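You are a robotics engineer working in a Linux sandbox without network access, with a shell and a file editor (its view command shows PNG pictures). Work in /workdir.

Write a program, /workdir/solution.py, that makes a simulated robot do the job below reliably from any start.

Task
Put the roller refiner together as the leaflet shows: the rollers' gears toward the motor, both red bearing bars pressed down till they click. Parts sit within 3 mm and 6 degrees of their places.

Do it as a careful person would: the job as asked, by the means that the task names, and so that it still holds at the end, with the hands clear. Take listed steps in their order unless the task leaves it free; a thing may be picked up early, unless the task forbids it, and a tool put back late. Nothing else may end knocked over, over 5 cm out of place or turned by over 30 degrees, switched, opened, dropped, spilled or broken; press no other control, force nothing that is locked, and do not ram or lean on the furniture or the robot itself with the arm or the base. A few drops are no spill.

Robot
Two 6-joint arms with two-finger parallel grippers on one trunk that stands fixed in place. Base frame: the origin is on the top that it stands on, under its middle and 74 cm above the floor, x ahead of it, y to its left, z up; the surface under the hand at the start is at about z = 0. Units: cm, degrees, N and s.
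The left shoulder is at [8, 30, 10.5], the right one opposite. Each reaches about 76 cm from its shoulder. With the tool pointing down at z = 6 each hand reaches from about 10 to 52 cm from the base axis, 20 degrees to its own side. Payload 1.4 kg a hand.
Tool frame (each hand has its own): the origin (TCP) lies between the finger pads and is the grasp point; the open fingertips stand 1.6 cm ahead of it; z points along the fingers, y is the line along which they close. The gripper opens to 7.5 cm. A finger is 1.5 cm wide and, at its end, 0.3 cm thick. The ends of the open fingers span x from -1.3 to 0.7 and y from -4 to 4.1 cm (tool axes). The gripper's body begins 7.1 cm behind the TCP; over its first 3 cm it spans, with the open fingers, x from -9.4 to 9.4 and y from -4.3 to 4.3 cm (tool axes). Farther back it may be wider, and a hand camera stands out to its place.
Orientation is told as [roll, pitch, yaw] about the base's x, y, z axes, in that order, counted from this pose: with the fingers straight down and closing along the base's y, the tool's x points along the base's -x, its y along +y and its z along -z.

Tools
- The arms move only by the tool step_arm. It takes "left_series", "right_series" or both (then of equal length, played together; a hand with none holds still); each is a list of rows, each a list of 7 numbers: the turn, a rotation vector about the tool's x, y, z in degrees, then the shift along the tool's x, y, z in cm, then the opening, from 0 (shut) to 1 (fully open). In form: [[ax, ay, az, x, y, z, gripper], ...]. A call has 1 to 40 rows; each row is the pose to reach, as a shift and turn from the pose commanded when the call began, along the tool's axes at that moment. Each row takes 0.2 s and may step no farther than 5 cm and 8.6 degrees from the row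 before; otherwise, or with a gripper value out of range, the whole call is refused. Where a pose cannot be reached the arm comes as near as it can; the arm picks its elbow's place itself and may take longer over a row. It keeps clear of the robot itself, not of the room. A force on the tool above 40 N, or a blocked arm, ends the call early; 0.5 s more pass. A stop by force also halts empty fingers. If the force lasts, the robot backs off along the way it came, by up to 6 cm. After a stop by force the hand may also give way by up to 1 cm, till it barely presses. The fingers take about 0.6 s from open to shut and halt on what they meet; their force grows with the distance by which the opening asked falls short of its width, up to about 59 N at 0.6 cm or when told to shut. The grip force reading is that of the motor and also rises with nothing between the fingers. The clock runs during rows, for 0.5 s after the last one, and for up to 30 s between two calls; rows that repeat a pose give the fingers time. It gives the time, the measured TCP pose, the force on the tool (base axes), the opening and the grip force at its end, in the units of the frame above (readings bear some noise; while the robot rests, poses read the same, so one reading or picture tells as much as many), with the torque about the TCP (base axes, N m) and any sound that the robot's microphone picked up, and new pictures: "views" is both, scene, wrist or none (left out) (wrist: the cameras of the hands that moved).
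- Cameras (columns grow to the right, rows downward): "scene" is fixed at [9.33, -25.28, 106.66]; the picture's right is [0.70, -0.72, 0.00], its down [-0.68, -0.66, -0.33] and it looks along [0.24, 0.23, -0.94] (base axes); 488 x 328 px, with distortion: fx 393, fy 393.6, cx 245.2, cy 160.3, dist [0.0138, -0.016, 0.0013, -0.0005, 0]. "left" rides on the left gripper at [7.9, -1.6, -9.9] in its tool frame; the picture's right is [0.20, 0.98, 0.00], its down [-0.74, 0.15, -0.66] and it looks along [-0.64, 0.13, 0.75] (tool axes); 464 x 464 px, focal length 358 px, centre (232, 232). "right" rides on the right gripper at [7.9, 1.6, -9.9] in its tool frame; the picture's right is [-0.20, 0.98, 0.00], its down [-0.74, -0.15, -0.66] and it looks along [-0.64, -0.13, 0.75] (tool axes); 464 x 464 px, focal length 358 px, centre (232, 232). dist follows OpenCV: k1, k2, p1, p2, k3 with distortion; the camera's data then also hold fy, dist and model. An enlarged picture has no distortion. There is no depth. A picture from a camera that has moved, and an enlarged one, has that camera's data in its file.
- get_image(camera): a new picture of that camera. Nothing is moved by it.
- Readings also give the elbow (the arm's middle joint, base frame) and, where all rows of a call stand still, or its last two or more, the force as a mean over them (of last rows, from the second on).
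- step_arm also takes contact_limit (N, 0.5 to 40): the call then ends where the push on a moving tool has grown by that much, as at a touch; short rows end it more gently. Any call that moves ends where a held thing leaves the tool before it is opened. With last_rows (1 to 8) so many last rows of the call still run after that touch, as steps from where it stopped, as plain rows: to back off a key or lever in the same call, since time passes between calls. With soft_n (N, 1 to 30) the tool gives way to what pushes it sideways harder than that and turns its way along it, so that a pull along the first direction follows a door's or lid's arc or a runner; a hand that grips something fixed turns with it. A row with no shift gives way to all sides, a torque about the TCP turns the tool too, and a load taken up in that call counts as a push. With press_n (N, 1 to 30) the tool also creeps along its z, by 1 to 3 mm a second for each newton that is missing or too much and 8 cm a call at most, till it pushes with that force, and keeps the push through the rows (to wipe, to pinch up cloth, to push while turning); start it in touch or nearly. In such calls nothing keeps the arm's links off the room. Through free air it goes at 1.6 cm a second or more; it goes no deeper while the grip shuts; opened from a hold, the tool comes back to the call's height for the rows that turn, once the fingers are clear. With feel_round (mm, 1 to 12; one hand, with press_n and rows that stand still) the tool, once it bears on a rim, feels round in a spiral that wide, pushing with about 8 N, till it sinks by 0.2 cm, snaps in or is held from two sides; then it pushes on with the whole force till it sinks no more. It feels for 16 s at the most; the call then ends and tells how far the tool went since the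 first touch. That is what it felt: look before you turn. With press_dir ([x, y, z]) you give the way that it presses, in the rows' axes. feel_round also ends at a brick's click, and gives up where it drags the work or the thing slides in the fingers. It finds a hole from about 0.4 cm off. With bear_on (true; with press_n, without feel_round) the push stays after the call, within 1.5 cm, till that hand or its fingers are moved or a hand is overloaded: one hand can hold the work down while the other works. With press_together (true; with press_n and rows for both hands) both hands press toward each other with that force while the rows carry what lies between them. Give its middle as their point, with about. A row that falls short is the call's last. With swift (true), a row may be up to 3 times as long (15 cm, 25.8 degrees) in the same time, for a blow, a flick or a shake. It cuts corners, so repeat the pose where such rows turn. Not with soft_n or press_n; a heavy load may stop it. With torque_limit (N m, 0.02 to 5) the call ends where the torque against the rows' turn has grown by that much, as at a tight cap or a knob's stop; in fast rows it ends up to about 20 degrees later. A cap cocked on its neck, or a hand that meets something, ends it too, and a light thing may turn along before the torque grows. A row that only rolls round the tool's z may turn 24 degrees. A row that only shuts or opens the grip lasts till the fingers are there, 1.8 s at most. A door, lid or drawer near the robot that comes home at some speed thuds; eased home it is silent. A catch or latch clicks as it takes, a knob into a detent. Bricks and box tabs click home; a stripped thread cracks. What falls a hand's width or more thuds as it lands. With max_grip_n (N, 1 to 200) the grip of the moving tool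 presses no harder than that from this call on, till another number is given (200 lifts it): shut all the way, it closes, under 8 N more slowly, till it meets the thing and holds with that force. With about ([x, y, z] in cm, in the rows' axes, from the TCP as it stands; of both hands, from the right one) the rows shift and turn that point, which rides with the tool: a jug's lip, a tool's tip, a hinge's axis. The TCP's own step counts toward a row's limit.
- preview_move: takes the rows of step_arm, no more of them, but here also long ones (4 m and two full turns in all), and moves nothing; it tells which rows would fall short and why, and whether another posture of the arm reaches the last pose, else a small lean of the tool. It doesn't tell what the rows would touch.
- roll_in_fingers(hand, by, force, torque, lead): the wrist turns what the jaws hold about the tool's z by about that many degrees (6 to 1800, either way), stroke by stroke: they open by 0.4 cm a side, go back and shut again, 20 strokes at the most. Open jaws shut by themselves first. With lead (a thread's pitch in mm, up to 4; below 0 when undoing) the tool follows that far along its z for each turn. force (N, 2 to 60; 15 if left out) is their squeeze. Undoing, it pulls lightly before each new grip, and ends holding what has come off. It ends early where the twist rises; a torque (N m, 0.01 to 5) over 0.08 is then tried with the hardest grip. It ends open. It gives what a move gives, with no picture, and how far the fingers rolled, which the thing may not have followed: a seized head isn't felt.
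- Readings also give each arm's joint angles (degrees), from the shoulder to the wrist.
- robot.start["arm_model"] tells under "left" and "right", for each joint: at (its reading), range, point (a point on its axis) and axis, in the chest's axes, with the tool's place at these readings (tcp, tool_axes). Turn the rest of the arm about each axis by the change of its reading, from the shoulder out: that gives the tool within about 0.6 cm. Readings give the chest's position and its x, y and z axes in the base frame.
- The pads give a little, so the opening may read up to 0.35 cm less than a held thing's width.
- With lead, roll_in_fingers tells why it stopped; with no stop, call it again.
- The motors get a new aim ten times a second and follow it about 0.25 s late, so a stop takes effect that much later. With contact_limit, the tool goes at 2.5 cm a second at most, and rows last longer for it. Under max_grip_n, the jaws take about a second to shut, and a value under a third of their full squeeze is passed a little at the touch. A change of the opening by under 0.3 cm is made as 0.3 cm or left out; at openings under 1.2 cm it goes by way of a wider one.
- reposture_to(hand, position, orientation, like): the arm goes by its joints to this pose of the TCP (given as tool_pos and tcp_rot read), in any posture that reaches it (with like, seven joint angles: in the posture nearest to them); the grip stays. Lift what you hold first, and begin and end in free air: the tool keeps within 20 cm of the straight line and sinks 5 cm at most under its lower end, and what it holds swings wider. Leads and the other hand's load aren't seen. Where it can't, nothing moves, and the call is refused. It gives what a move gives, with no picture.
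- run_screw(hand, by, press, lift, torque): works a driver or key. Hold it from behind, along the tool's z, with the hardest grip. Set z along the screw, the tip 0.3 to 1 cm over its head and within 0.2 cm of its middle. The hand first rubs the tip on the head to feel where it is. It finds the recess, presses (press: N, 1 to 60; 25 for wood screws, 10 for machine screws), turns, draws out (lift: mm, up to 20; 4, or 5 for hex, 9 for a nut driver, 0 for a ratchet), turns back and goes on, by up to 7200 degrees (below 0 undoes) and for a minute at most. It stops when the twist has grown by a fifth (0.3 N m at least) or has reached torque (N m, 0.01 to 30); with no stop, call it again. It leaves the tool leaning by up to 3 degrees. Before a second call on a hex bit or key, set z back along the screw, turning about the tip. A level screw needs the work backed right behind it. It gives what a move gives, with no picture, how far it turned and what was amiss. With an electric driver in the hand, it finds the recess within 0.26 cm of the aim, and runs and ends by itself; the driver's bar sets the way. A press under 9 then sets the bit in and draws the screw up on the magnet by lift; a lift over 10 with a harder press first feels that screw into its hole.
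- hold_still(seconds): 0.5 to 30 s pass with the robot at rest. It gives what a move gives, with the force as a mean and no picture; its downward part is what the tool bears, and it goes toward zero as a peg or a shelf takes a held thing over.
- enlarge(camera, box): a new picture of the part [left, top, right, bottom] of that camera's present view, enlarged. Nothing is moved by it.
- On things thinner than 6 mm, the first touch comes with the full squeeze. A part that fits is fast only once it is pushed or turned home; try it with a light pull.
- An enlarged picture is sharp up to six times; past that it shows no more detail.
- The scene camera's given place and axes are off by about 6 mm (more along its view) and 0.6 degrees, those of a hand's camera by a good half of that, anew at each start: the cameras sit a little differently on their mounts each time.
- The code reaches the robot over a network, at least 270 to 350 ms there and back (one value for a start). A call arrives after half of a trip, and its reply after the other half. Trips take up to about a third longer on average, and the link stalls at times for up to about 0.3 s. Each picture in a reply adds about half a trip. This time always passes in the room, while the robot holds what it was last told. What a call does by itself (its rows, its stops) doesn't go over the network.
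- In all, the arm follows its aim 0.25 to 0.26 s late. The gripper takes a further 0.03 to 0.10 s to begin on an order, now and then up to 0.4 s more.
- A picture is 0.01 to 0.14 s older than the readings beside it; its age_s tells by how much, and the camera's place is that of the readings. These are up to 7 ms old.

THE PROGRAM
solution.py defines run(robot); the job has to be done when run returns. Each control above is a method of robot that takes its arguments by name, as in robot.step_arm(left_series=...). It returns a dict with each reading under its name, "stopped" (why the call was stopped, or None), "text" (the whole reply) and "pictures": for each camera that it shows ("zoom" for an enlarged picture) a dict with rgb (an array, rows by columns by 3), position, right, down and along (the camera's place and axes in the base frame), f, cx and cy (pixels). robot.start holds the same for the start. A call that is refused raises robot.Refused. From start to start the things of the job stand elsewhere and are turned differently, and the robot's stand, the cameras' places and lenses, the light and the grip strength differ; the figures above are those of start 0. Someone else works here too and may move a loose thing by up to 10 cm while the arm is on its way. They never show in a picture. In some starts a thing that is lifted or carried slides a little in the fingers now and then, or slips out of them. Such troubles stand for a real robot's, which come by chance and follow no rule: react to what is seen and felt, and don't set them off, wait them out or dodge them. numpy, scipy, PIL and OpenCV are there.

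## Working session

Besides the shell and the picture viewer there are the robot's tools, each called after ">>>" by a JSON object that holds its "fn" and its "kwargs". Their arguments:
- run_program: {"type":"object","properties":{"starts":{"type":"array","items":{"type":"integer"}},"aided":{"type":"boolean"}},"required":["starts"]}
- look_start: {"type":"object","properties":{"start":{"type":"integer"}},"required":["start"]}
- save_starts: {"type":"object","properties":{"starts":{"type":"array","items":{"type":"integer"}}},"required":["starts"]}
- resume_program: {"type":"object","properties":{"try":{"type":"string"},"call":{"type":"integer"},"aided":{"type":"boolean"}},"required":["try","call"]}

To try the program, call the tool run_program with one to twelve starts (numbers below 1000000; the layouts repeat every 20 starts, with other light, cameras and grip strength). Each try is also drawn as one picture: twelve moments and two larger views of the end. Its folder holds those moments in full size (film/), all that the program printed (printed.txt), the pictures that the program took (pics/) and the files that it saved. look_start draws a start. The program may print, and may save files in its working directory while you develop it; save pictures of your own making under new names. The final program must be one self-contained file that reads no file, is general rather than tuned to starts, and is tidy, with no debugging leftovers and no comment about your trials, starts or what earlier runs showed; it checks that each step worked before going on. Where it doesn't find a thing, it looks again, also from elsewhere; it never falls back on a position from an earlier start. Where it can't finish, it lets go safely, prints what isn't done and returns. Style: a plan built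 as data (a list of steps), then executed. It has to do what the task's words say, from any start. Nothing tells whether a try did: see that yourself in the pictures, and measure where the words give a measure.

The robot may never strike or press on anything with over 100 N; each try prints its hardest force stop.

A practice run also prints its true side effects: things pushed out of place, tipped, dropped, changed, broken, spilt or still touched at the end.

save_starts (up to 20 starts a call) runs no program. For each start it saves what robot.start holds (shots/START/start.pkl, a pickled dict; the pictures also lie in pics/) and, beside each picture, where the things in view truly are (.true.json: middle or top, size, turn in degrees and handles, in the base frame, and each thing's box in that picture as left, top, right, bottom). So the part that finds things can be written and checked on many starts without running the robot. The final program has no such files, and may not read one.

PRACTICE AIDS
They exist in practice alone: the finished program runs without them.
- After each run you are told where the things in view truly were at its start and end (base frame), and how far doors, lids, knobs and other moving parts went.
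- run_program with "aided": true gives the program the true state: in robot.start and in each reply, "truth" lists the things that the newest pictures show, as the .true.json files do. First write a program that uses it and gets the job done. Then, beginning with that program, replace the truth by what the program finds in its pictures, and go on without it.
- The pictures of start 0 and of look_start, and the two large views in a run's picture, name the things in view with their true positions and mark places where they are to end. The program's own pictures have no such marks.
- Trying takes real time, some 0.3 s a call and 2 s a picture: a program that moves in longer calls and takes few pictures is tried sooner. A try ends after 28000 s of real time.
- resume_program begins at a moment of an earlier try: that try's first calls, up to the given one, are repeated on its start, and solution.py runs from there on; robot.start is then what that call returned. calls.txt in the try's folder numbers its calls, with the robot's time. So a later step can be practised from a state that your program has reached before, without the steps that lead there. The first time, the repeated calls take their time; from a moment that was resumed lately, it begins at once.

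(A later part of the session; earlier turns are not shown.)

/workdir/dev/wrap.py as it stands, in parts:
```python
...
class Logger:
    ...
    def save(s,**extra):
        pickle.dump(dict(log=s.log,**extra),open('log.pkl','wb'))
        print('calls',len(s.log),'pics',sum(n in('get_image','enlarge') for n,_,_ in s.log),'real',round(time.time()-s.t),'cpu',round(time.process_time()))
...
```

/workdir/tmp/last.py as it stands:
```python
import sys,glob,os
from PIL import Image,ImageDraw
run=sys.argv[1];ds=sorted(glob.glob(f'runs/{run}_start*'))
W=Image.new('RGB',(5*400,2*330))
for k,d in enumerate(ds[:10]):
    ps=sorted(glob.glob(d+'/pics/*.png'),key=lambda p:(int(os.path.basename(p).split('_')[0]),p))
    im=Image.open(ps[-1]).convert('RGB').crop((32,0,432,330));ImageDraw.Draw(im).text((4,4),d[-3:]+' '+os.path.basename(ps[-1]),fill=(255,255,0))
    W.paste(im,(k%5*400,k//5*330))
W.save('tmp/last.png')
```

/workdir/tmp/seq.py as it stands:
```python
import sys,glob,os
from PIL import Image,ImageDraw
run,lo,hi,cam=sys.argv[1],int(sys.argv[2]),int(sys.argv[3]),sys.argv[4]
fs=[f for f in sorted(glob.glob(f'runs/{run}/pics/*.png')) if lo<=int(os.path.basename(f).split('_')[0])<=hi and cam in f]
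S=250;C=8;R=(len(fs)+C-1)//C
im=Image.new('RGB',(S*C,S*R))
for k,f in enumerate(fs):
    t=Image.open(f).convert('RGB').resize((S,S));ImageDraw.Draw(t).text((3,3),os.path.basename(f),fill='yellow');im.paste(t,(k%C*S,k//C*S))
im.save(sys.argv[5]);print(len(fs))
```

>>> {"fn": "run_program", "kwargs": {"starts": [440,450,451,452,453,454,455,456,457,458,459]}}

```text
start 440: the program ran to its end; ended at 1182 s after 596 calls; force stops 0; side effects: none; picture: runs/040_start440/film.png
truly, at the start (base frame, cm): drip pan middle [30.3, 23.0, 1.7], turned -90.0 degrees; refiner roller middle [42.6, 16.0, 4.0], turned -90.0 degrees; refiner roller middle [42.6, 23.0, 4.0], turned -90.0 degrees; refiner roller middle [42.6, 30.0, 4.0], turned -90.0 degrees; feed hopper middle [45.2, -21.7, 3.0], turned -66.0 degrees; take-off chute middle [49.5, -39.2, 1.7], turned 82.0 degrees; bearing bar middle [36.3, -25.3, 1.5], turned -99.0 degrees; bearing bar middle [15.2, -9.2, 0.6], turned -123.0 degrees; roller refiner middle [38.1, -2.1, 6.2], turned -90.0 degrees; roller kit board middle [37.5, -2.5, 2.2], turned -90.0 degrees; refiner leaflet middle [65.5, 1.2, 13.3], turned -93.0 degrees
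truly, at the end (base frame, cm): drip pan middle [34.9, -1.6, 3.1], turned -90.0 degrees; refiner roller middle [35.2, -5.6, 6.5], turned -90.0 degrees; refiner roller middle [35.2, -1.6, 6.5], turned -90.0 degrees; refiner roller middle [35.2, 2.6, 6.5], turned -90.0 degrees; feed hopper middle [35.0, 0.6, 10.8], turned -90.0 degrees; take-off chute middle [35.1, -11.0, 6.2], turned -90.0 degrees; bearing bar middle [30.6, -1.5, 8.6], turned 90.0 degrees; bearing bar middle [39.4, -1.5, 8.6], turned 90.0 degrees
Step: look over the table
Step: set the pan between the walls
Step: lay a roller into the slots on the chute's side
Step: lay a roller into the middle slots
Step: lay a roller into the last slots
Step: set a bar on the motor's wall
Step: press that bar till it clicks
Step: set a bar on the front wall
Step: press that bar till it clicks
Step: set the hopper on the tall pins
Step: set the chute on the low pins
Step: take the hands away
The refiner is put together.

start 450: the program ran to its end; ended at 1215 s after 612 calls; force stops 0; side effects: none; picture: runs/040_start450/film.png
truly, at the start (base frame, cm): drip pan middle [19.2, 14.6, 1.3], turned -103.0 degrees; refiner roller middle [42.6, 16.0, 4.0], turned -90.0 degrees; refiner roller middle [42.6, 23.0, 4.0], turned -90.0 degrees; refiner roller middle [42.6, 30.0, 4.0], turned -90.0 degrees; feed hopper middle [38.9, -17.8, 3.0], turned 96.0 degrees; take-off chute middle [42.3, -39.4, 1.7], turned -117.0 degrees; bearing bar middle [41.2, -28.3, 1.5], turned 2.0 degrees; bearing bar middle [17.4, -17.0, 0.6], turned -41.0 degrees; roller refiner middle [38.1, -2.1, 6.2], turned -90.0 degrees; roller kit board middle [37.5, -2.5, 2.2], turned -90.0 degrees; refiner leaflet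 middle [65.3, -5.2, 13.3], turned -92.0 degrees
truly, at the end (base frame, cm): drip pan middle [34.9, -1.4, 3.1], turned -90.0 degrees; refiner roller middle [35.2, 2.5, 6.5], turned -90.0 degrees; refiner roller middle [35.2, -1.6, 6.5], turned -90.0 degrees; refiner roller middle [35.0, -5.7, 6.5], turned -90.0 degrees; feed hopper middle [35.0, 0.6, 10.8], turned 90.0 degrees; take-off chute middle [35.1, -10.9, 6.2], turned -90.0 degrees; bearing bar middle [30.6, -1.5, 8.6], turned 90.0 degrees; bearing bar middle [39.4, -1.5, 8.6], turned 90.0 degrees
Step: look over the table
Step: set the pan between the walls
Step: lay a roller into the slots on the chute's side
Step: lay a roller into the middle slots
Step: lay a roller into the last slots
Step: set a bar on the motor's wall
Step: press that bar till it clicks
Step: set a bar on the front wall
Step: press that bar till it clicks
Step: set the hopper on the tall pins
Step: set the chute on the low pins
Step: take the hands away
The refiner is put together.

start 451: the program ran to its end; ended at 1254 s after 599 calls; force stops 0; side effects: none; picture: runs/040_start451/film.png
truly, at the start (base frame, cm): drip pan middle [19.8, 21.6, 1.4], turned 67.0 degrees; refiner roller middle [42.6, 16.0, 4.0], turned -90.0 degrees; refiner roller middle [42.6, 23.0, 4.0], turned -90.0 degrees; refiner roller middle [42.6, 30.0, 4.0], turned -90.0 degrees; feed hopper middle [40.6, -21.1, 3.0], turned 143.0 degrees; take-off chute middle [42.4, -41.6, 1.5], turned -72.0 degrees; bearing bar middle [31.9, -37.5, 1.5], turned 159.0 degrees; bearing bar middle [24.8, -24.0, 1.5], turned -95.0 degrees; roller refiner middle [38.1, -2.1, 6.2], turned -90.0 degrees; roller kit board middle [37.5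, -2.5, 2.2], turned -90.0 degrees; refiner leaflet middle [65.7, -8.4, 13.3], turned -93.0 degrees
truly, at the end (base frame, cm): drip pan middle [35.1, -1.4, 3.1], turned -90.0 degrees; refiner roller middle [35.2, -5.6, 6.5], turned -90.0 degrees; feed hopper middle [35.0, 0.5, 10.8], turned 90.0 degrees; take-off chute middle [35.0, -10.9, 6.2], turned -90.0 degrees; bearing bar middle [30.6, -1.5, 8.6], turned 90.0 degrees; bearing bar middle [39.4, -1.5, 8.6], turned 90.0 degrees
Step: look over the table
Step: set the pan between the walls
  setback: the pan lies a little differently
Step: lay a roller into the slots on the chute's side
Step: lay a roller into the middle slots
Step: lay a roller into the last slots
Step: set a bar on the motor's wall
Step: press that bar till it clicks
Step: set a bar on the front wall
Step: press that bar till it clicks
Step: set the hopper on the tall pins
Step: set the chute on the low pins
Step: take the hands away
The refiner is put together.

start 452: the program ran to its end; ended at 1230 s after 609 calls; force stops 0; side effects: none; picture: runs/040_start452/film.png
truly, at the start (base frame, cm): drip pan middle [25.8, 20.4, 1.7], turned -19.0 degrees; refiner roller middle [42.6, 16.0, 4.0], turned -90.0 degrees; refiner roller middle [42.6, 23.0, 4.0], turned -90.0 degrees; refiner roller middle [42.6, 30.0, 4.0], turned -90.0 degrees; feed hopper middle [45.3, -22.2, 3.0], turned 10.0 degrees; take-off chute middle [39.3, -41.4, 1.5], turned 49.0 degrees; bearing bar middle [32.5, -26.5, 2.4], turned -90.0 degrees; bearing bar middle [23.8, -33.4, 1.5], turned 92.0 degrees; roller refiner middle [38.1, -2.1, 6.2], turned -90.0 degrees; roller kit board middle [37.5, -2.5, 2.2], turned -90.0 degrees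; refiner leaflet middle [64.9, -12.8, 13.3], turned -94.0 degrees
truly, at the end (base frame, cm): drip pan middle [35.0, -1.5, 3.1], turned 91.0 degrees; refiner roller middle [35.1, -5.5, 6.5], turned -90.0 degrees; refiner roller middle [35.0, -1.4, 6.5], turned -90.0 degrees; refiner roller middle [35.1, 2.5, 6.5], turned -90.0 degrees; feed hopper middle [35.0, 0.6, 10.8], turned 90.0 degrees; take-off chute middle [35.0, -10.9, 6.2], turned -90.0 degrees; bearing bar middle [39.4, -1.5, 8.6], turned -90.0 degrees; bearing bar middle [30.6, -1.5, 8.6], turned 90.0 degrees
Step: look over the table
Step: set the pan between the walls
Step: lay a roller into the slots on the chute's side
Step: lay a roller into the middle slots
Step: lay a roller into the last slots
Step: set a bar on the motor's wall
Step: press that bar till it clicks
Step: set a bar on the front wall
Step: press that bar till it clicks
Step: set the hopper on the tall pins
Step: set the chute on the low pins
Step: take the hands away
The refiner is put together.

start 453: the program ran to its end; ended at 1243 s after 611 calls; force stops 0; side effects: none; picture: runs/040_start453/film.png
truly, at the start (base frame, cm): drip pan middle [22.6, 21.9, 1.6], turned 24.0 degrees; refiner roller middle [42.6, 16.0, 4.0], turned -90.0 degrees; refiner roller middle [42.6, 23.0, 4.0], turned -90.0 degrees; refiner roller middle [42.6, 30.0, 4.0], turned -90.0 degrees; feed hopper middle [45.8, -23.7, 3.0], turned 48.0 degrees; take-off chute middle [40.5, -37.9, 1.8], turned -46.0 degrees; bearing bar middle [32.5, -26.5, 2.4], turned -90.0 degrees; bearing bar middle [29.0, -34.5, 1.5], turned -10.0 degrees; roller refiner middle [38.1, -2.1, 6.2], turned -90.0 degrees; roller kit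 board middle [37.5, -2.5, 2.2], turned -90.0 degrees; refiner leaflet middle [67.6, 6.6, 13.3], turned -86.0 degrees
truly, at the end (base frame, cm): refiner roller middle [35.2, -1.4, 6.5], turned -90.0 degrees; refiner roller middle [35.1, -5.6, 6.5], turned -90.0 degrees; refiner roller middle [35.1, 2.6, 6.5], turned -90.0 degrees; feed hopper middle [35.0, 0.5, 10.8], turned 90.0 degrees; take-off chute middle [35.0, -10.9, 6.2], turned -90.0 degrees; bearing bar middle [39.4, -1.5, 8.6], turned -90.0 degrees; bearing bar middle [30.6, -1.5, 8.6], turned 90.0 degrees
Step: look over the table
Step: set the pan between the walls
Step: lay a roller into the slots on the chute's side
Step: lay a roller into the middle slots
Step: lay a roller into the last slots
Step: set a bar on the motor's wall
Step: press that bar till it clicks
Step: set a bar on the front wall
Step: press that bar till it clicks
Step: set the hopper on the tall pins
Step: set the chute on the low pins
Step: take the hands away
The refiner is put together.

start 454: the program ran to its end; ended at 1285 s after 631 calls; force stops 0; side effects: none; picture: runs/040_start454/film.png
truly, at the start (base frame, cm): drip pan middle [15.2, -0.7, 0.8], turned -71.0 degrees; refiner roller middle [42.6, -4.0, 4.0], turned -90.0 degrees; refiner roller middle [42.6, 3.0, 4.0], turned -90.0 degrees; refiner roller middle [42.6, 10.0, 4.0], turned -90.0 degrees; feed hopper middle [43.0, -40.0, 3.0], turned -113.0 degrees; take-off chute middle [45.9, -61.0, 1.6], turned -33.0 degrees; bearing bar middle [32.5, -46.5, 2.4], turned -90.0 degrees; bearing bar middle [14.4, -43.9, 0.6], turned 112.0 degrees; roller kit board middle [37.5, -22.5, 2.2], turned -90.0 degrees; roller refiner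 middle [38.1, -22.1, 6.2], turned -90.0 degrees
truly, at the end (base frame, cm): drip pan middle [35.0, -21.6, 3.1], turned -90.0 degrees; refiner roller middle [35.2, -17.4, 6.5], turned -90.0 degrees; refiner roller middle [35.3, -25.6, 6.5], turned -90.0 degrees; refiner roller middle [35.2, -21.5, 6.5], turned -90.0 degrees; feed hopper middle [35.1, -19.5, 10.8], turned -90.0 degrees; take-off chute middle [35.1, -30.9, 6.2], turned -90.0 degrees; bearing bar middle [39.4, -21.5, 8.6], turned 90.0 degrees; bearing bar middle [30.6, -21.5, 8.6], turned 90.0 degrees; roller refiner middle [38.1, -22.1, 6.2], turned -90.0 degrees; roller kit board middle [37.5, -22.5, 2.2], turned -90.0 degrees
Step: look over the table
Step: set the pan between the walls
Step: lay a roller into the slots on the chute's side
Step: lay a roller into the middle slots
Step: lay a roller into the last slots
Step: set a bar on the motor's wall
Step: press that bar till it clicks
Step: set a bar on the front wall
  setback: the bar needs a new grip
Step: press that bar till it clicks
Step: set the hopper on the tall pins
Step: set the chute on the low pins
Step: take the hands away
The refiner is put together.

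start 455: the program ran to its end; ended at 1230 s after 589 calls; force stops 0; side effects: none; picture: runs/040_start455/film.png
truly, at the start (base frame, cm): drip pan middle [20.3, 23.0, 1.7], turned -90.0 degrees; refiner roller middle [32.6, 16.0, 4.0], turned -90.0 degrees; refiner roller middle [32.6, 23.0, 4.0], turned -90.0 degrees; refiner roller middle [32.6, 30.0, 4.0], turned -90.0 degrees; feed hopper middle [28.4, -19.2, 3.0], turned -104.0 degrees; take-off chute middle [33.5, -33.8, 3.6], turned -90.0 degrees; bearing bar middle [24.4, -35.7, 1.5], turned 62.0 degrees; bearing bar middle [4.4, -13.8, 0.6], turned -32.0 degrees; refiner leaflet middle [56.5, -7.3, 13.3], turned -97.0 degrees; roller refiner middle [28.1, -2.1, 6.2], turned -90.0 degrees; roller kit board middle [27.5, -2.5, 2.2], turned -90.0 degrees
truly, at the end (base frame, cm): drip pan middle [25.1, -1.5, 3.1], turned -90.0 degrees; refiner roller middle [25.2, -1.6, 6.5], turned -90.0 degrees; refiner roller middle [25.3, -5.7, 6.5], turned -90.0 degrees; refiner roller middle [25.2, 2.6, 6.5], turned -90.0 degrees; feed hopper middle [25.0, 0.6, 10.8], turned -90.0 degrees; take-off chute middle [25.0, -10.9, 6.2], turned -90.0 degrees; bearing bar middle [29.4, -1.5, 8.6], turned 90.0 degrees; bearing bar middle [20.6, -1.5, 8.6], turned 90.0 degrees
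Step: look over the table
Step: set the pan between the walls
Step: lay a roller into the slots on the chute's side
Step: lay a roller into the middle slots
Step: lay a roller into the last slots
Step: set a bar on the motor's wall
Step: press that bar till it clicks
Step: set a bar on the front wall
  setback: the right arm was stopped: out of reach
Step: press that bar till it clicks
Step: set the hopper on the tall pins
Step: set the chute on the low pins
Step: take the hands away
The refiner is put together.

start 456: the program ran to its end; ended at 1337 s after 633 calls; force stops 0; side effects: none; picture: runs/040_start456/film.png
truly, at the start (base frame, cm): drip pan middle [16.6, 7.3, 0.8], turned -66.0 degrees; refiner roller middle [42.6, 6.0, 4.0], turned -90.0 degrees; refiner roller middle [42.6, 13.0, 4.0], turned -90.0 degrees; refiner roller middle [42.6, 20.0, 4.0], turned -90.0 degrees; feed hopper middle [48.6, -31.9, 3.0], turned 144.0 degrees; take-off chute middle [45.8, -49.9, 1.7], turned 103.0 degrees; bearing bar middle [32.5, -36.5, 2.4], turned -90.0 degrees; bearing bar middle [18.8, -21.5, 1.1], turned -172.0 degrees; roller refiner middle [38.1, -12.1, 6.2], turned -90.0 degrees; roller kit board middle [37.5, -12.5, 2.2], turned -90.0 degrees; refiner leaflet middle [65.1, -0.5, 13.3], turned -85.0 degrees
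truly, at the end (base frame, cm): drip pan middle [35.0, -11.6, 3.1], turned -90.0 degrees; refiner roller middle [35.1, -15.6, 6.5], turned -90.0 degrees; refiner roller middle [35.3, -11.5, 6.5], turned -90.0 degrees; refiner roller middle [35.2, -7.5, 6.5], turned -90.0 degrees; feed hopper middle [35.0, -9.5, 10.8], turned 90.0 degrees; take-off chute middle [35.0, -21.0, 6.2], turned -90.0 degrees; bearing bar middle [39.4, -11.5, 8.6], turned 90.0 degrees; bearing bar middle [30.6, -11.5, 8.6], turned -90.0 degrees; roller refiner middle [38.1, -12.1, 6.2], turned -90.0 degrees; roller kit board middle [37.5, -12.5, 2.2], turned -90.0 degrees
Step: look over the table
Step: set the pan between the walls
Step: lay a roller into the slots on the chute's side
Step: lay a roller into the middle slots
Step: lay a roller into the last slots
Step: set a bar on the motor's wall
Step: press that bar till it clicks
Step: set a bar on the front wall
Step: press that bar till it clicks
Step: set the hopper on the tall pins
Step: set the chute on the low pins
Step: take the hands away
The refiner is put together.

start 457: the program ran to its end; ended at 1406 s after 657 calls; force stops 0; side effects: none; picture: runs/040_start457/film.png
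truly, at the start (base frame, cm): drip pan middle [24.9, 20.6, 1.7], turned -58.0 degrees; refiner roller middle [42.6, 16.0, 4.0], turned -90.0 degrees; refiner roller middle [42.6, 23.0, 4.0], turned -90.0 degrees; refiner roller middle [42.6, 30.0, 4.0], turned -90.0 degrees; feed hopper middle [43.4, -24.2, 3.0], turned -173.0 degrees; take-off chute middle [50.4, -40.5, 1.7], turned -43.0 degrees; bearing bar middle [35.7, -22.2, 1.5], turned -78.0 degrees; bearing bar middle [18.9, -8.7, 1.0], turned 133.0 degrees; roller refiner middle [38.1, -2.1, 6.2], turned -90.0 degrees; roller kit board middle [37.5, -2.5, 2.2], turned -90.0 degrees; refiner leaflet middle [67.1, 1.4, 13.3], turned -95.0 degrees
truly, at the end (base frame, cm): drip pan middle [35.0, -1.4, 3.1], turned -90.0 degrees; refiner roller middle [35.2, -5.7, 6.5], turned -90.0 degrees; refiner roller middle [35.3, 2.5, 6.5], turned -90.0 degrees; refiner roller middle [35.3, -1.5, 6.5], turned -90.0 degrees; feed hopper middle [35.0, 0.6, 10.8], turned -90.0 degrees; take-off chute middle [35.0, -10.9, 6.2], turned -90.0 degrees; bearing bar middle [30.6, -1.5, 8.6], turned 90.0 degrees; bearing bar middle [39.4, -1.5, 8.6], turned 90.0 degrees
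Step: look over the table
Step: set the pan between the walls
Step: lay a roller into the slots on the chute's side
Step: lay a roller into the middle slots
Step: lay a roller into the last slots
Step: set a bar on the motor's wall
Step: press that bar till it clicks
Step: set a bar on the front wall
Step: press that bar till it clicks
Step: set the hopper on the tall pins
Step: set the chute on the low pins
  setback: the chute needs a new grip
Step: take the hands away
The refiner is put together.

start 458: the program ran to its end; ended at 1138 s after 558 calls; force stops 0; side effects: none; picture: runs/040_start458/film.png
truly, at the start (base frame, cm): drip pan middle [22.3, 27.7, 1.7], turned -113.0 degrees; refiner roller middle [37.6, 21.0, 4.0], turned -90.0 degrees; refiner roller middle [37.6, 28.0, 4.0], turned -90.0 degrees; refiner roller middle [37.6, 35.0, 4.0], turned -90.0 degrees; feed hopper middle [40.5, -17.4, 3.0], turned 82.0 degrees; take-off chute middle [40.6, -32.4, 1.8], turned -110.0 degrees; bearing bar middle [27.5, -21.5, 2.4], turned -90.0 degrees; bearing bar middle [7.9, -12.7, 0.6], turned 123.0 degrees; roller refiner middle [33.1, 2.9, 6.2], turned -90.0 degrees; roller kit board middle [32.5, 2.5, 2.2], turned -90.0 degrees; refiner leaflet middle [59.2, -0.5, 13.3], turned -87.0 degrees; basket kit board middle [29.2, 26.1, -27.8], turned -90.0 degrees; basket leaflet middle [24.4, -38.4, -21.7], turned -90.0 degrees
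truly, at the end (base frame, cm): drip pan middle [30.1, 3.6, 3.1], turned -90.0 degrees; refiner roller middle [30.2, 7.5, 6.5], turned -90.0 degrees; refiner roller middle [30.1, 3.4, 6.5], turned -90.0 degrees; refiner roller middle [30.2, -0.6, 6.5], turned -90.0 degrees; feed hopper middle [30.0, 5.5, 10.8], turned 90.0 degrees; take-off chute middle [30.1, -6.0, 6.2], turned -90.0 degrees; bearing bar middle [34.4, 3.5, 8.6], turned -90.0 degrees; bearing bar middle [25.6, 3.5, 8.6], turned 90.0 degrees
Step: look over the table
Step: set the pan between the walls
Step: lay a roller into the slots on the chute's side
Step: lay a roller into the middle slots
Step: lay a roller into the last slots
Step: set a bar on the motor's wall
Step: press that bar till it clicks
Step: set a bar on the front wall
Step: press that bar till it clicks
Step: set the hopper on the tall pins
Step: set the chute on the low pins
Step: take the hands away
The refiner is put together.

start 459: the program ran to its end; ended at 1243 s after 606 calls; force stops 0; side effects: none; picture: runs/040_start459/film.png
truly, at the start (base frame, cm): drip pan middle [20.5, 9.6, 1.5], turned -35.0 degrees; refiner roller middle [42.6, 6.0, 4.0], turned -90.0 degrees; refiner roller middle [42.6, 13.0, 4.0], turned -90.0 degrees; refiner roller middle [42.6, 20.0, 4.0], turned -90.0 degrees; feed hopper middle [39.2, -32.5, 3.0], turned -164.0 degrees; take-off chute middle [51.2, -47.1, 1.7], turned -33.0 degrees; bearing bar middle [32.5, -36.5, 2.4], turned -90.0 degrees; bearing bar middle [18.8, -19.8, 0.6], turned -83.0 degrees; roller refiner middle [38.1, -12.1, 6.2], turned -90.0 degrees; roller kit board middle [37.5, -12.5, 2.2], turned -90.0 degrees; refiner leaflet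 middle [67.6, -16.8, 13.3], turned -84.0 degrees; basket kit board middle [34.2, 11.1, -27.8], turned -90.0 degrees
truly, at the end (base frame, cm): drip pan middle [34.8, -11.5, 3.1], turned -89.0 degrees; refiner roller middle [35.2, -15.5, 6.5], turned -90.0 degrees; refiner roller middle [35.2, -7.4, 6.5], turned -90.0 degrees; refiner roller middle [34.9, -11.6, 6.5], turned -90.0 degrees; feed hopper middle [35.0, -9.4, 10.8], turned -90.0 degrees; take-off chute middle [35.0, -20.9, 6.2], turned -90.0 degrees; bearing bar middle [39.4, -11.5, 8.6], turned -90.0 degrees; bearing bar middle [30.6, -11.5, 8.6], turned 90.0 degrees; roller refiner middle [38.1, -12.1, 6.2], turned -90.0 degrees; roller kit board middle [37.5, -12.5, 2.2], turned -90.0 degrees
Step: look over the table
Step: set the pan between the walls
Step: lay a roller into the slots on the chute's side
Step: lay a roller into the middle slots
Step: lay a roller into the last slots
Step: set a bar on the motor's wall
Step: press that bar till it clicks
Step: set a bar on the front wall
Step: press that bar till it clicks
Step: set the hopper on the tall pins
Step: set the chute on the low pins
Step: take the hands away
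The refiner is put together.
```

```bash
cd /workdir; python3 - <<'EOF'
import glob,os
from PIL import Image,ImageDraw
S=330;im=Image.new('RGB',(S*6,S*2))
for r,run in enumerate(('040_start451','040_start453')):
    fs=sorted(glob.glob(f'runs/{run}/pics/*t.png'),key=lambda f:int(os.path.basename(f).split('_')[0]))
    pick=[fs[i] for i in(-1,-2,-14,-15,-26,-27)]
    for k,f in enumerate(pick):
        t=Image.open(f).convert('RGB').resize((S,S));ImageDraw.Draw(t).text((3,3),run[-3:]+' '+os.path.basename(f),fill='yellow');im.paste(t,(k*S,r*S))
im.save('tmp/a.png')
EOF
python3 tmp/last.py 040
```

```text
(no output)
```

View /workdir/tmp/a.png

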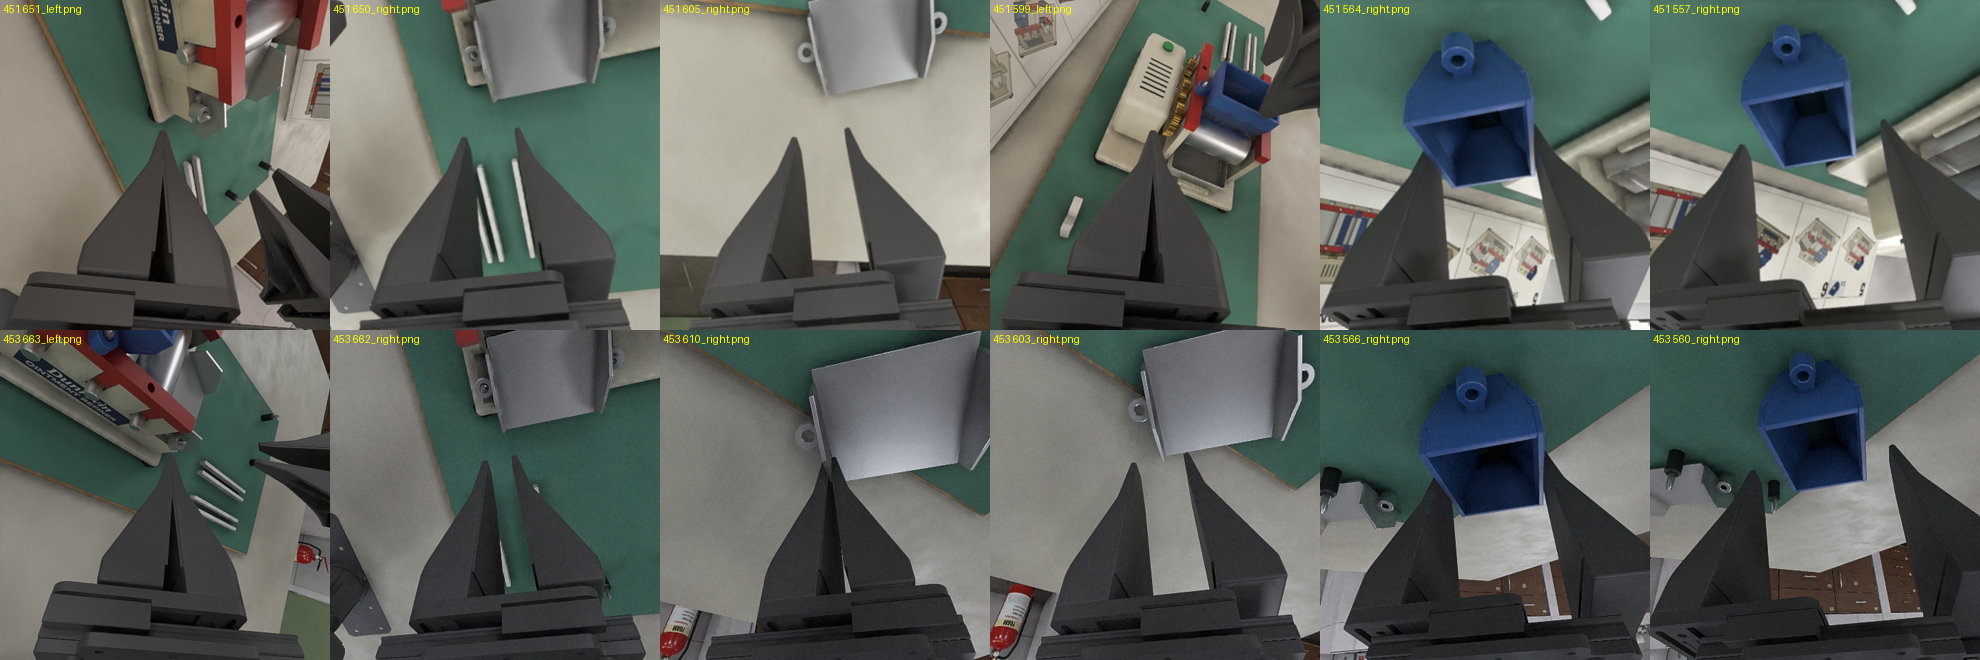

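View /workdir/tmp/last.png

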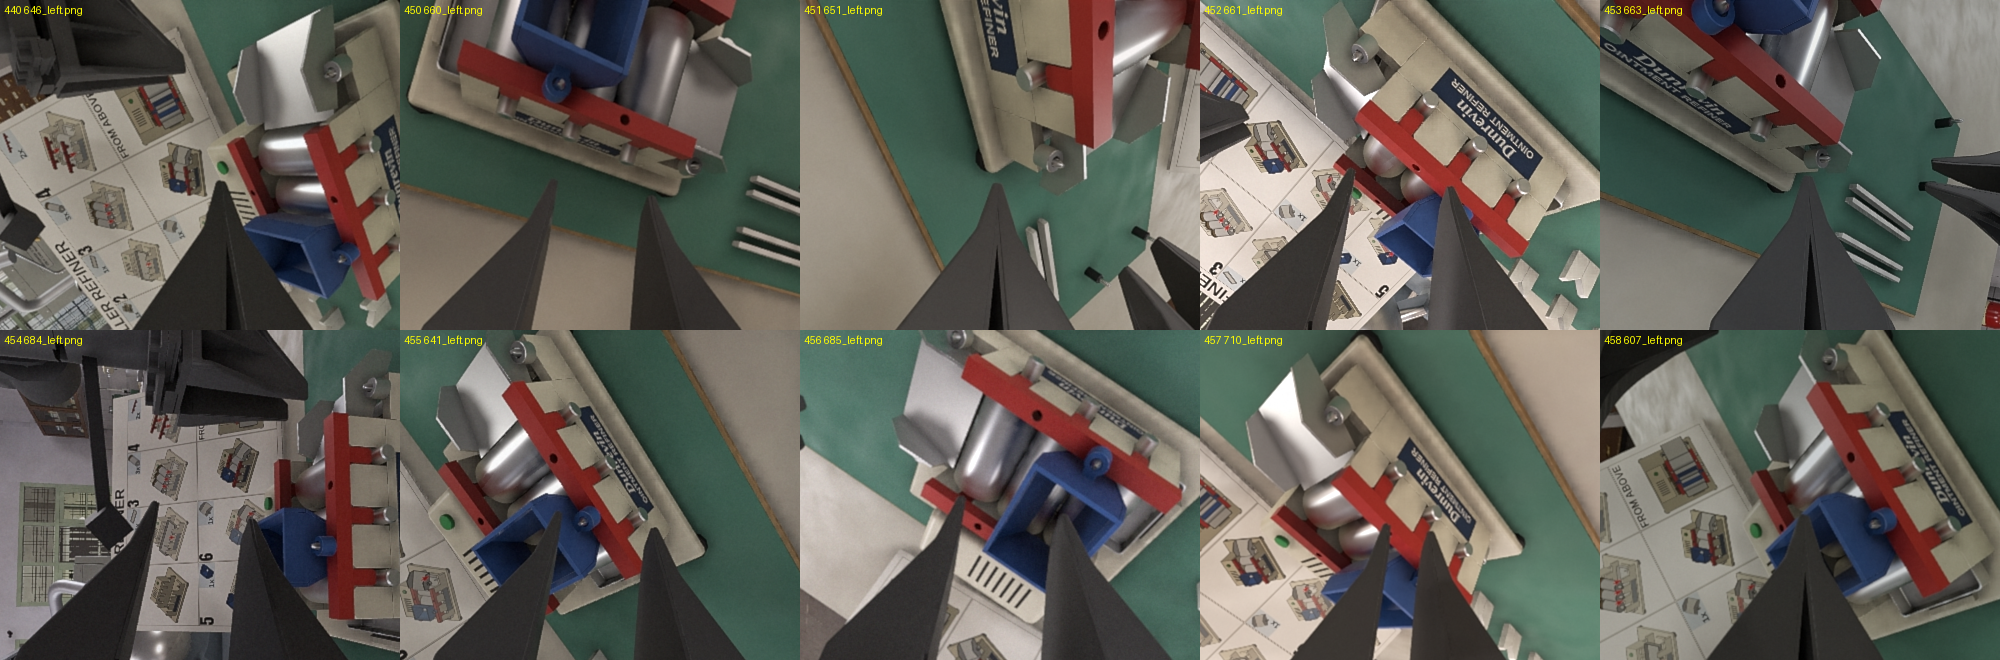

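```bash
cd /workdir && python3 tmp/seq.py 040_start453 535 600 left tmp/a.png; cmp solution.py dev/solution_final3.py && echo same
```

```text
5
same
```

View /workdir/tmp/a.png

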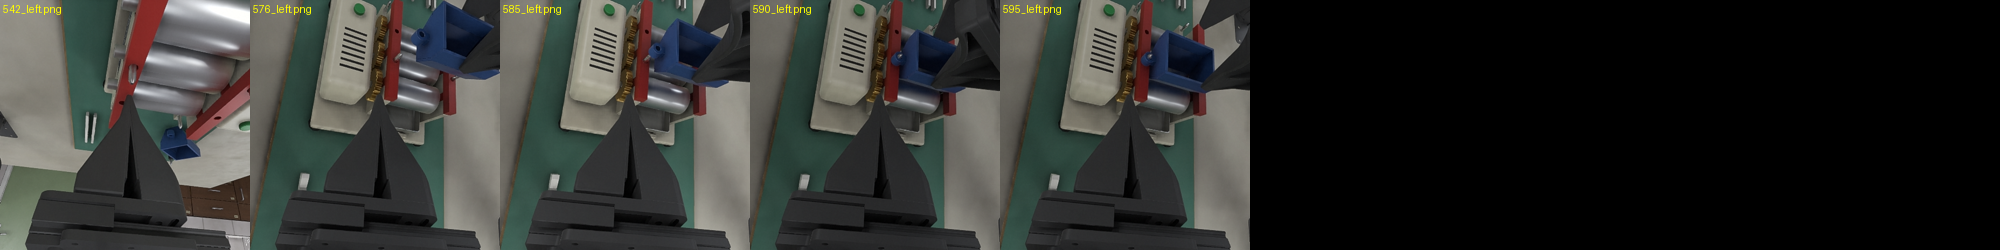

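>>> {"fn": "run_program", "kwargs": {"starts": [460,461,462,463,464,465,466,467,468,469]}}

```text
start 460: the program ran to its end; ended at 1255 s after 608 calls; force stops 0; side effects: none; picture: runs/041_start460/film.png
truly, at the start (base frame, cm): drip pan middle [30.3, 23.0, 1.7], turned -90.0 degrees; refiner roller middle [42.6, 16.0, 4.0], turned -90.0 degrees; refiner roller middle [42.6, 23.0, 4.0], turned -90.0 degrees; refiner roller middle [42.6, 30.0, 4.0], turned -90.0 degrees; feed hopper middle [45.2, -21.7, 3.0], turned -66.0 degrees; take-off chute middle [49.5, -39.2, 1.7], turned 82.0 degrees; bearing bar middle [36.3, -25.3, 1.5], turned -99.0 degrees; bearing bar middle [15.2, -9.2, 0.6], turned -123.0 degrees; roller refiner middle [38.1, -2.1, 6.2], turned -90.0 degrees; roller kit board middle [37.5, -2.5, 2.2], turned -90.0 degrees; refiner leaflet middle [65.5, 1.2, 13.3], turned -93.0 degrees
truly, at the end (base frame, cm): drip pan middle [35.0, -1.6, 3.1], turned -90.0 degrees; refiner roller middle [35.2, -5.7, 6.5], turned -90.0 degrees; refiner roller middle [35.2, 2.5, 6.5], turned -90.0 degrees; refiner roller middle [35.2, -1.6, 6.5], turned -90.0 degrees; feed hopper middle [35.0, 0.5, 10.8], turned -90.0 degrees; take-off chute middle [35.0, -11.0, 6.2], turned -90.0 degrees; bearing bar middle [30.6, -1.5, 8.6], turned 90.0 degrees; bearing bar middle [39.4, -1.5, 8.6], turned 90.0 degrees
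Step: look over the table
Step: set the pan between the walls
Step: lay a roller into the slots on the chute's side
Step: lay a roller into the middle slots
Step: lay a roller into the last slots
Step: set a bar on the motor's wall
Step: press that bar till it clicks
Step: set a bar on the front wall
Step: press that bar till it clicks
Step: set the hopper on the tall pins
Step: set the chute on the low pins
Step: take the hands away
The refiner is put together.

start 461: the program ran to its end; ended at 1294 s after 603 calls; force stops 0; side effects: none; picture: runs/041_start461/film.png
truly, at the start (base frame, cm): drip pan middle [21.1, 12.7, 1.4], turned -92.0 degrees; refiner roller middle [42.6, 6.0, 4.0], turned -90.0 degrees; refiner roller middle [42.6, 13.0, 4.0], turned -90.0 degrees; refiner roller middle [42.6, 20.0, 4.0], turned -90.0 degrees; feed hopper middle [54.4, -29.5, 2.2], turned 0.0 degrees; take-off chute middle [45.3, -50.6, 1.6], turned -37.0 degrees; bearing bar middle [32.5, -36.5, 2.4], turned -90.0 degrees; bearing bar middle [21.5, -43.1, 1.2], turned -126.0 degrees; roller refiner middle [38.1, -12.1, 6.2], turned -90.0 degrees; roller kit board middle [37.5, -12.5, 2.2], turned -90.0 degrees
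truly, at the end (base frame, cm): drip pan middle [35.1, -11.5, 3.1], turned -90.0 degrees; refiner roller middle [35.3, -15.6, 6.5], turned -90.0 degrees; refiner roller middle [35.2, -11.6, 6.5], turned -90.0 degrees; refiner roller middle [35.2, -7.4, 6.5], turned -90.0 degrees; feed hopper middle [35.0, -9.5, 10.8], turned 90.0 degrees; take-off chute middle [35.0, -20.9, 6.2], turned -90.0 degrees; bearing bar middle [39.4, -11.5, 8.6], turned 90.0 degrees; bearing bar middle [30.6, -11.5, 8.6], turned 90.0 degrees; roller refiner middle [38.1, -12.1, 6.2], turned -90.0 degrees; roller kit board middle [37.5, -12.5, 2.2], turned -90.0 degrees
Step: look over the table
Step: set the pan between the walls
Step: lay a roller into the slots on the chute's side
Step: lay a roller into the middle slots
Step: lay a roller into the last slots
Step: set a bar on the motor's wall
Step: press that bar till it clicks
Step: set a bar on the front wall
Step: press that bar till it clicks
Step: set the hopper on the tall pins
Step: set the chute on the low pins
Step: take the hands away
The refiner is put together.

start 462: the program ran to its end; ended at 1319 s after 628 calls; force stops 0; side effects: none; picture: runs/041_start462/film.png
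truly, at the start (base frame, cm): drip pan middle [19.3, 10.0, 1.7], turned -136.0 degrees; refiner roller middle [37.6, 6.0, 4.0], turned -90.0 degrees; refiner roller middle [37.6, 13.0, 4.0], turned -90.0 degrees; refiner roller middle [37.6, 20.0, 4.0], turned -90.0 degrees; feed hopper middle [36.1, -33.5, 3.0], turned 16.0 degrees; take-off chute middle [46.1, -48.7, 1.6], turned -31.0 degrees; bearing bar middle [31.6, -50.2, 1.6], turned 27.0 degrees; bearing bar middle [18.5, -39.8, 1.5], turned -78.0 degrees; basket leaflet middle [24.4, -53.4, -21.7], turned -90.0 degrees; roller refiner middle [33.1, -12.1, 6.2], turned -90.0 degrees; refiner leaflet middle [60.3, -7.8, 13.3], turned -89.0 degrees; roller kit board middle [32.5, -12.5, 2.2], turned -90.0 degrees
truly, at the end (base frame, cm): drip pan middle [30.1, -11.5, 3.1], turned -90.0 degrees; refiner roller middle [30.2, -15.5, 6.5], turned -90.0 degrees; refiner roller middle [30.2, -11.6, 6.5], turned -90.0 degrees; feed hopper middle [30.0, -9.5, 10.8], turned 90.0 degrees; take-off chute middle [30.0, -20.9, 6.2], turned -90.0 degrees; bearing bar middle [34.4, -11.5, 8.6], turned 90.0 degrees; bearing bar middle [25.6, -11.5, 8.6], turned 90.0 degrees; roller refiner middle [33.1, -12.1, 6.2], turned -90.0 degrees; roller kit board middle [32.5, -12.5, 2.2], turned -90.0 degrees
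Step: look over the table
Step: set the pan between the walls
Step: lay a roller into the slots on the chute's side
Step: lay a roller into the middle slots
Step: lay a roller into the last slots
Step: set a bar on the motor's wall
Step: press that bar till it clicks
Step: set a bar on the front wall
Step: press that bar till it clicks
Step: set the hopper on the tall pins
Step: set the chute on the low pins
Step: take the hands away
The refiner is put together.

start 463: the program ran to its end; ended at 1242 s after 608 calls; force stops 0; side effects: none; picture: runs/041_start463/film.png
truly, at the start (base frame, cm): drip pan middle [20.2, 18.4, 1.5], turned -25.0 degrees; refiner roller middle [42.6, 16.0, 4.0], turned -90.0 degrees; refiner roller middle [42.6, 23.0, 4.0], turned -90.0 degrees; refiner roller middle [42.6, 30.0, 4.0], turned -90.0 degrees; feed hopper middle [42.3, -23.6, 3.0], turned -26.0 degrees; take-off chute middle [46.2, -37.6, 2.6], turned -75.0 degrees; bearing bar middle [34.7, -34.2, 1.5], turned -117.0 degrees; bearing bar middle [15.2, -10.9, 0.6], turned -97.0 degrees; roller refiner middle [38.1, -2.1, 6.2], turned -90.0 degrees; roller kit board middle [37.5, -2.5, 2.2], turned -90.0 degrees; refiner leaflet middle [66.7, -9.5, 13.3], turned -97.0 degrees
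truly, at the end (base frame, cm): drip pan middle [35.1, -1.5, 3.1], turned 91.0 degrees; refiner roller middle [35.2, -5.6, 6.5], turned -90.0 degrees; refiner roller middle [35.2, 2.6, 6.5], turned -90.0 degrees; refiner roller middle [35.2, -1.6, 6.5], turned -90.0 degrees; feed hopper middle [35.0, 0.5, 10.8], turned -90.0 degrees; take-off chute middle [35.0, -10.9, 6.2], turned -90.0 degrees; bearing bar middle [39.4, -1.5, 8.6], turned 90.0 degrees; bearing bar middle [30.6, -1.5, 8.6], turned 91.0 degrees
Step: look over the table
Step: set the pan between the walls
Step: lay a roller into the slots on the chute's side
Step: lay a roller into the middle slots
Step: lay a roller into the last slots
Step: set a bar on the motor's wall
  setback: the bar needs a new grip
Step: press that bar till it clicks
Step: set a bar on the front wall
Step: press that bar till it clicks
Step: set the hopper on the tall pins
Step: set the chute on the low pins
Step: take the hands away
The refiner is put together.

start 464: the program ran to its end; ended at 1225 s after 618 calls; force stops 0; side effects: none; picture: runs/041_start464/film.png
truly, at the start (base frame, cm): drip pan middle [21.5, 21.8, 1.4], turned 98.0 degrees; refiner roller middle [42.6, 16.0, 4.0], turned -90.0 degrees; refiner roller middle [42.6, 23.0, 4.0], turned -90.0 degrees; refiner roller middle [42.6, 30.0, 4.0], turned -90.0 degrees; feed hopper middle [47.0, -21.4, 3.0], turned 16.0 degrees; take-off chute middle [41.2, -36.6, 2.7], turned -56.0 degrees; bearing bar middle [32.5, -26.5, 2.4], turned -90.0 degrees; bearing bar middle [22.6, -26.0, 1.2], turned 101.0 degrees; roller refiner middle [38.1, -2.1, 6.2], turned -90.0 degrees; roller kit board middle [37.5, -2.5, 2.2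], turned -90.0 degrees; refiner leaflet middle [68.0, -8.2, 13.3], turned -88.0 degrees
truly, at the end (base frame, cm): drip pan middle [35.0, -1.4, 3.1], turned 90.0 degrees; refiner roller middle [35.1, 2.6, 6.5], turned -90.0 degrees; refiner roller middle [35.0, -1.6, 6.5], turned -90.0 degrees; refiner roller middle [35.1, -5.7, 6.5], turned -90.0 degrees; feed hopper middle [35.0, 0.6, 10.8], turned 90.0 degrees; take-off chute middle [35.0, -10.9, 6.2], turned -90.0 degrees; bearing bar middle [39.4, -1.5, 8.6], turned -90.0 degrees; bearing bar middle [30.6, -1.5, 8.6], turned 90.0 degrees
Step: look over the table
Step: set the pan between the walls
Step: lay a roller into the slots on the chute's side
Step: lay a roller into the middle slots
Step: lay a roller into the last slots
Step: set a bar on the motor's wall
Step: press that bar till it clicks
Step: set a bar on the front wall
  setback: the bar isn't where it was
Step: press that bar till it clicks
Step: set the hopper on the tall pins
Step: set the chute on the low pins
  setback: the chute isn't where it was
Step: take the hands away
The refiner is put together.

start 465: the program ran to its end; ended at 1308 s after 634 calls; force stops 0; side effects: none; picture: runs/041_start465/film.png
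truly, at the start (base frame, cm): drip pan middle [24.5, 26.7, 1.7], turned -118.0 degrees; refiner roller middle [42.6, 21.0, 4.0], turned -90.0 degrees; refiner roller middle [42.6, 28.0, 4.0], turned -90.0 degrees; refiner roller middle [42.6, 35.0, 4.0], turned -90.0 degrees; feed hopper middle [43.5, -16.5, 3.0], turned -90.0 degrees; take-off chute middle [52.2, -34.0, 1.5], turned -137.0 degrees; bearing bar middle [48.9, -22.6, 1.5], turned 5.0 degrees; bearing bar middle [12.5, -12.4, 0.6], turned 136.0 degrees; roller refiner middle [38.1, 2.9, 6.2], turned -90.0 degrees; roller kit board middle [37.5, 2.5, 2.2], turned -90.0 degrees; refiner leaflet middle [66.3, 8.7, 13.3], turned -88.0 degrees
truly, at the end (base frame, cm): drip pan middle [35.2, 3.5, 3.1], turned -90.0 degrees; refiner roller middle [35.1, -0.7, 6.5], turned -90.0 degrees; refiner roller middle [35.3, 3.4, 6.5], turned -90.0 degrees; refiner roller middle [35.1, 7.6, 6.5], turned -90.0 degrees; feed hopper middle [35.0, 5.6, 10.8], turned -90.0 degrees; take-off chute middle [35.0, -5.9, 6.2], turned -90.0 degrees; bearing bar middle [39.4, 3.5, 8.6], turned 92.0 degrees; bearing bar middle [30.6, 3.5, 8.6], turned 90.0 degrees
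Step: look over the table
Step: set the pan between the walls
Step: lay a roller into the slots on the chute's side
Step: lay a roller into the middle slots
Step: lay a roller into the last slots
Step: set a bar on the motor's wall
  setback: the fingers didn't close on the bar as they should
  setback: the bar isn't where it was
Step: press that bar till it clicks
Step: set a bar on the front wall
  setback: the bar isn't where it was
Step: press that bar till it clicks
Step: set the hopper on the tall pins
Step: set the chute on the low pins
Step: take the hands away
The refiner is put together.

start 466: the program ran to its end; ended at 1197 s after 584 calls; force stops 0; side effects: none; picture: runs/041_start466/film.png
truly, at the start (base frame, cm): drip pan middle [20.5, 17.7, 1.7], turned 158.0 degrees; refiner roller middle [37.6, 16.0, 4.0], turned -90.0 degrees; refiner roller middle [37.6, 23.0, 4.0], turned -90.0 degrees; refiner roller middle [37.6, 30.0, 4.0], turned -90.0 degrees; feed hopper middle [45.8, -21.8, 3.0], turned -29.0 degrees; take-off chute middle [37.3, -41.5, 1.5], turned 38.0 degrees; bearing bar middle [30.2, -32.2, 1.5], turned -90.0 degrees; bearing bar middle [18.3, -13.9, 1.5], turned 92.0 degrees; roller refiner middle [33.1, -2.1, 6.2], turned -90.0 degrees; roller kit board middle [32.5, -2.5, 2.2], turned -90.0 degrees; refiner leaflet middle [64.4, -5.9, 13.3], turned -89.0 degrees
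truly, at the end (base frame, cm): drip pan middle [30.1, -1.6, 3.1], turned -90.0 degrees; refiner roller middle [30.2, 2.5, 6.5], turned -90.0 degrees; refiner roller middle [30.1, -1.5, 6.5], turned -90.0 degrees; refiner roller middle [30.1, -5.5, 6.5], turned -90.0 degrees; feed hopper middle [30.0, 0.5, 10.8], turned -90.0 degrees; take-off chute middle [30.0, -10.9, 6.2], turned -90.0 degrees; bearing bar middle [34.4, -1.5, 8.6], turned 90.0 degrees; bearing bar middle [25.6, -1.5, 8.6], turned 90.0 degrees
Step: look over the table
Step: set the pan between the walls
Step: lay a roller into the slots on the chute's side
Step: lay a roller into the middle slots
Step: lay a roller into the last slots
Step: set a bar on the motor's wall
Step: press that bar till it clicks
Step: set a bar on the front wall
Step: press that bar till it clicks
Step: set the hopper on the tall pins
Step: set the chute on the low pins
Step: take the hands away
The refiner is put together.

start 467: the program ran to its end; ended at 1200 s after 578 calls; force stops 0; side effects: none; picture: runs/041_start467/film.png
truly, at the start (base frame, cm): drip pan middle [19.5, 17.5, 1.4], turned -30.0 degrees; refiner roller middle [42.6, 16.0, 4.0], turned -90.0 degrees; refiner roller middle [42.6, 23.0, 4.0], turned -90.0 degrees; refiner roller middle [42.6, 30.0, 4.0], turned -90.0 degrees; feed hopper middle [39.8, -20.9, 3.0], turned -14.0 degrees; take-off chute middle [49.3, -40.9, 1.6], turned -25.0 degrees; bearing bar middle [32.5, -26.5, 2.4], turned -90.0 degrees; bearing bar middle [29.4, -37.1, 1.5], turned -17.0 degrees; roller refiner middle [38.1, -2.1, 6.2], turned -90.0 degrees; roller kit board middle [37.5, -2.5, 2.2], turned -90.0 degrees; refiner leaflet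 middle [65.3, -0.9, 13.3], turned -89.0 degrees
truly, at the end (base frame, cm): drip pan middle [35.1, -1.6, 3.1], turned 90.0 degrees; refiner roller middle [35.1, -5.7, 6.5], turned -90.0 degrees; refiner roller middle [35.3, -1.6, 6.5], turned -90.0 degrees; refiner roller middle [35.2, 2.5, 6.5], turned -90.0 degrees; feed hopper middle [35.0, 0.5, 10.8], turned -90.0 degrees; take-off chute middle [35.1, -11.0, 6.2], turned -90.0 degrees; bearing bar middle [39.4, -1.5, 8.6], turned 90.0 degrees; bearing bar middle [30.6, -1.5, 8.6], turned 90.0 degrees
Step: look over the table
Step: set the pan between the walls
Step: lay a roller into the slots on the chute's side
Step: lay a roller into the middle slots
Step: lay a roller into the last slots
Step: set a bar on the motor's wall
  setback: the fingers didn't close on the bar as they should
Step: press that bar till it clicks
Step: set a bar on the front wall
Step: press that bar till it clicks
Step: set the hopper on the tall pins
Step: set the chute on the low pins
Step: take the hands away
The refiner is put together.

start 468: the program ran to its end; ended at 1298 s after 606 calls; force stops 0; side effects: none; picture: runs/041_start468/film.png
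truly, at the start (base frame, cm): drip pan middle [24.7, 26.8, 1.7], turned -85.0 degrees; refiner roller middle [42.6, 21.0, 4.0], turned -90.0 degrees; refiner roller middle [42.6, 28.0, 4.0], turned -90.0 degrees; refiner roller middle [42.6, 35.0, 4.0], turned -90.0 degrees; feed hopper middle [41.6, -18.1, 3.0], turned 95.0 degrees; take-off chute middle [52.7, -26.5, 1.4], turned -175.0 degrees; bearing bar middle [43.9, -36.0, 1.3], turned 11.0 degrees; bearing bar middle [16.9, -5.4, 0.6], turned 58.0 degrees; roller refiner middle [38.1, 2.9, 6.2], turned -90.0 degrees; roller kit board middle [37.5, 2.5, 2.2], turned -90.0 degrees; refiner leaflet middle [67.0, 9.2, 13.3], turned -86.0 degrees
truly, at the end (base frame, cm): drip pan middle [34.9, 3.6, 3.1], turned -90.0 degrees; refiner roller middle [35.2, 3.4, 6.5], turned -90.0 degrees; refiner roller middle [35.3, -0.6, 6.5], turned -90.0 degrees; refiner roller middle [35.2, 7.6, 6.5], turned -90.0 degrees; feed hopper middle [35.0, 5.5, 10.8], turned 90.0 degrees; take-off chute middle [35.0, -5.9, 6.2], turned -90.0 degrees; bearing bar middle [30.6, 3.5, 8.6], turned 90.0 degrees; bearing bar middle [39.4, 3.5, 8.6], turned 90.0 degrees
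Step: look over the table
Step: set the pan between the walls
Step: lay a roller into the slots on the chute's side
Step: lay a roller into the middle slots
Step: lay a roller into the last slots
Step: set a bar on the motor's wall
Step: press that bar till it clicks
Step: set a bar on the front wall
Step: press that bar till it clicks
Step: set the hopper on the tall pins
Step: set the chute on the low pins
Step: take the hands away
The refiner is put together.

start 469: the program ran to its end; ended at 1115 s after 544 calls; force stops 0; side effects: none; picture: runs/041_start469/film.png
truly, at the start (base frame, cm): drip pan middle [27.5, 19.7, 1.7], turned -99.0 degrees; refiner roller middle [42.6, 16.0, 4.0], turned -90.0 degrees; refiner roller middle [42.6, 23.0, 4.0], turned -90.0 degrees; refiner roller middle [42.6, 30.0, 4.0], turned -90.0 degrees; feed hopper middle [40.6, -19.4, 3.0], turned 57.0 degrees; take-off chute middle [50.5, -39.0, 1.7], turned 93.0 degrees; bearing bar middle [32.5, -26.5, 2.4], turned -90.0 degrees; bearing bar middle [20.9, -10.5, 1.2], turned -153.0 degrees; roller refiner middle [38.1, -2.1, 6.2], turned -90.0 degrees; roller kit board middle [37.5, -2.5, 2.2], turned -90.0 degrees; refiner leaflet middle [65.6, -7.7, 13.3], turned -85.0 degrees
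truly, at the end (base frame, cm): drip pan middle [34.9, -1.5, 3.1], turned -90.0 degrees; refiner roller middle [35.2, -1.6, 6.5], turned -90.0 degrees; refiner roller middle [35.2, -5.5, 6.5], turned -90.0 degrees; refiner roller middle [35.2, 2.6, 6.5], turned -90.0 degrees; feed hopper middle [35.0, 0.5, 10.8], turned 90.0 degrees; take-off chute middle [35.0, -10.9, 6.2], turned -90.0 degrees; bearing bar middle [39.4, -1.5, 8.6], turned -90.0 degrees; bearing bar middle [30.6, -1.5, 8.6], turned -90.0 degrees
Step: look over the table
Step: set the pan between the walls
Step: lay a roller into the slots on the chute's side
Step: lay a roller into the middle slots
Step: lay a roller into the last slots
Step: set a bar on the motor's wall
Step: press that bar till it clicks
Step: set a bar on the front wall
Step: press that bar till it clicks
Step: set the hopper on the tall pins
Step: set the chute on the low pins
Step: take the hands away
The refiner is put together.
```

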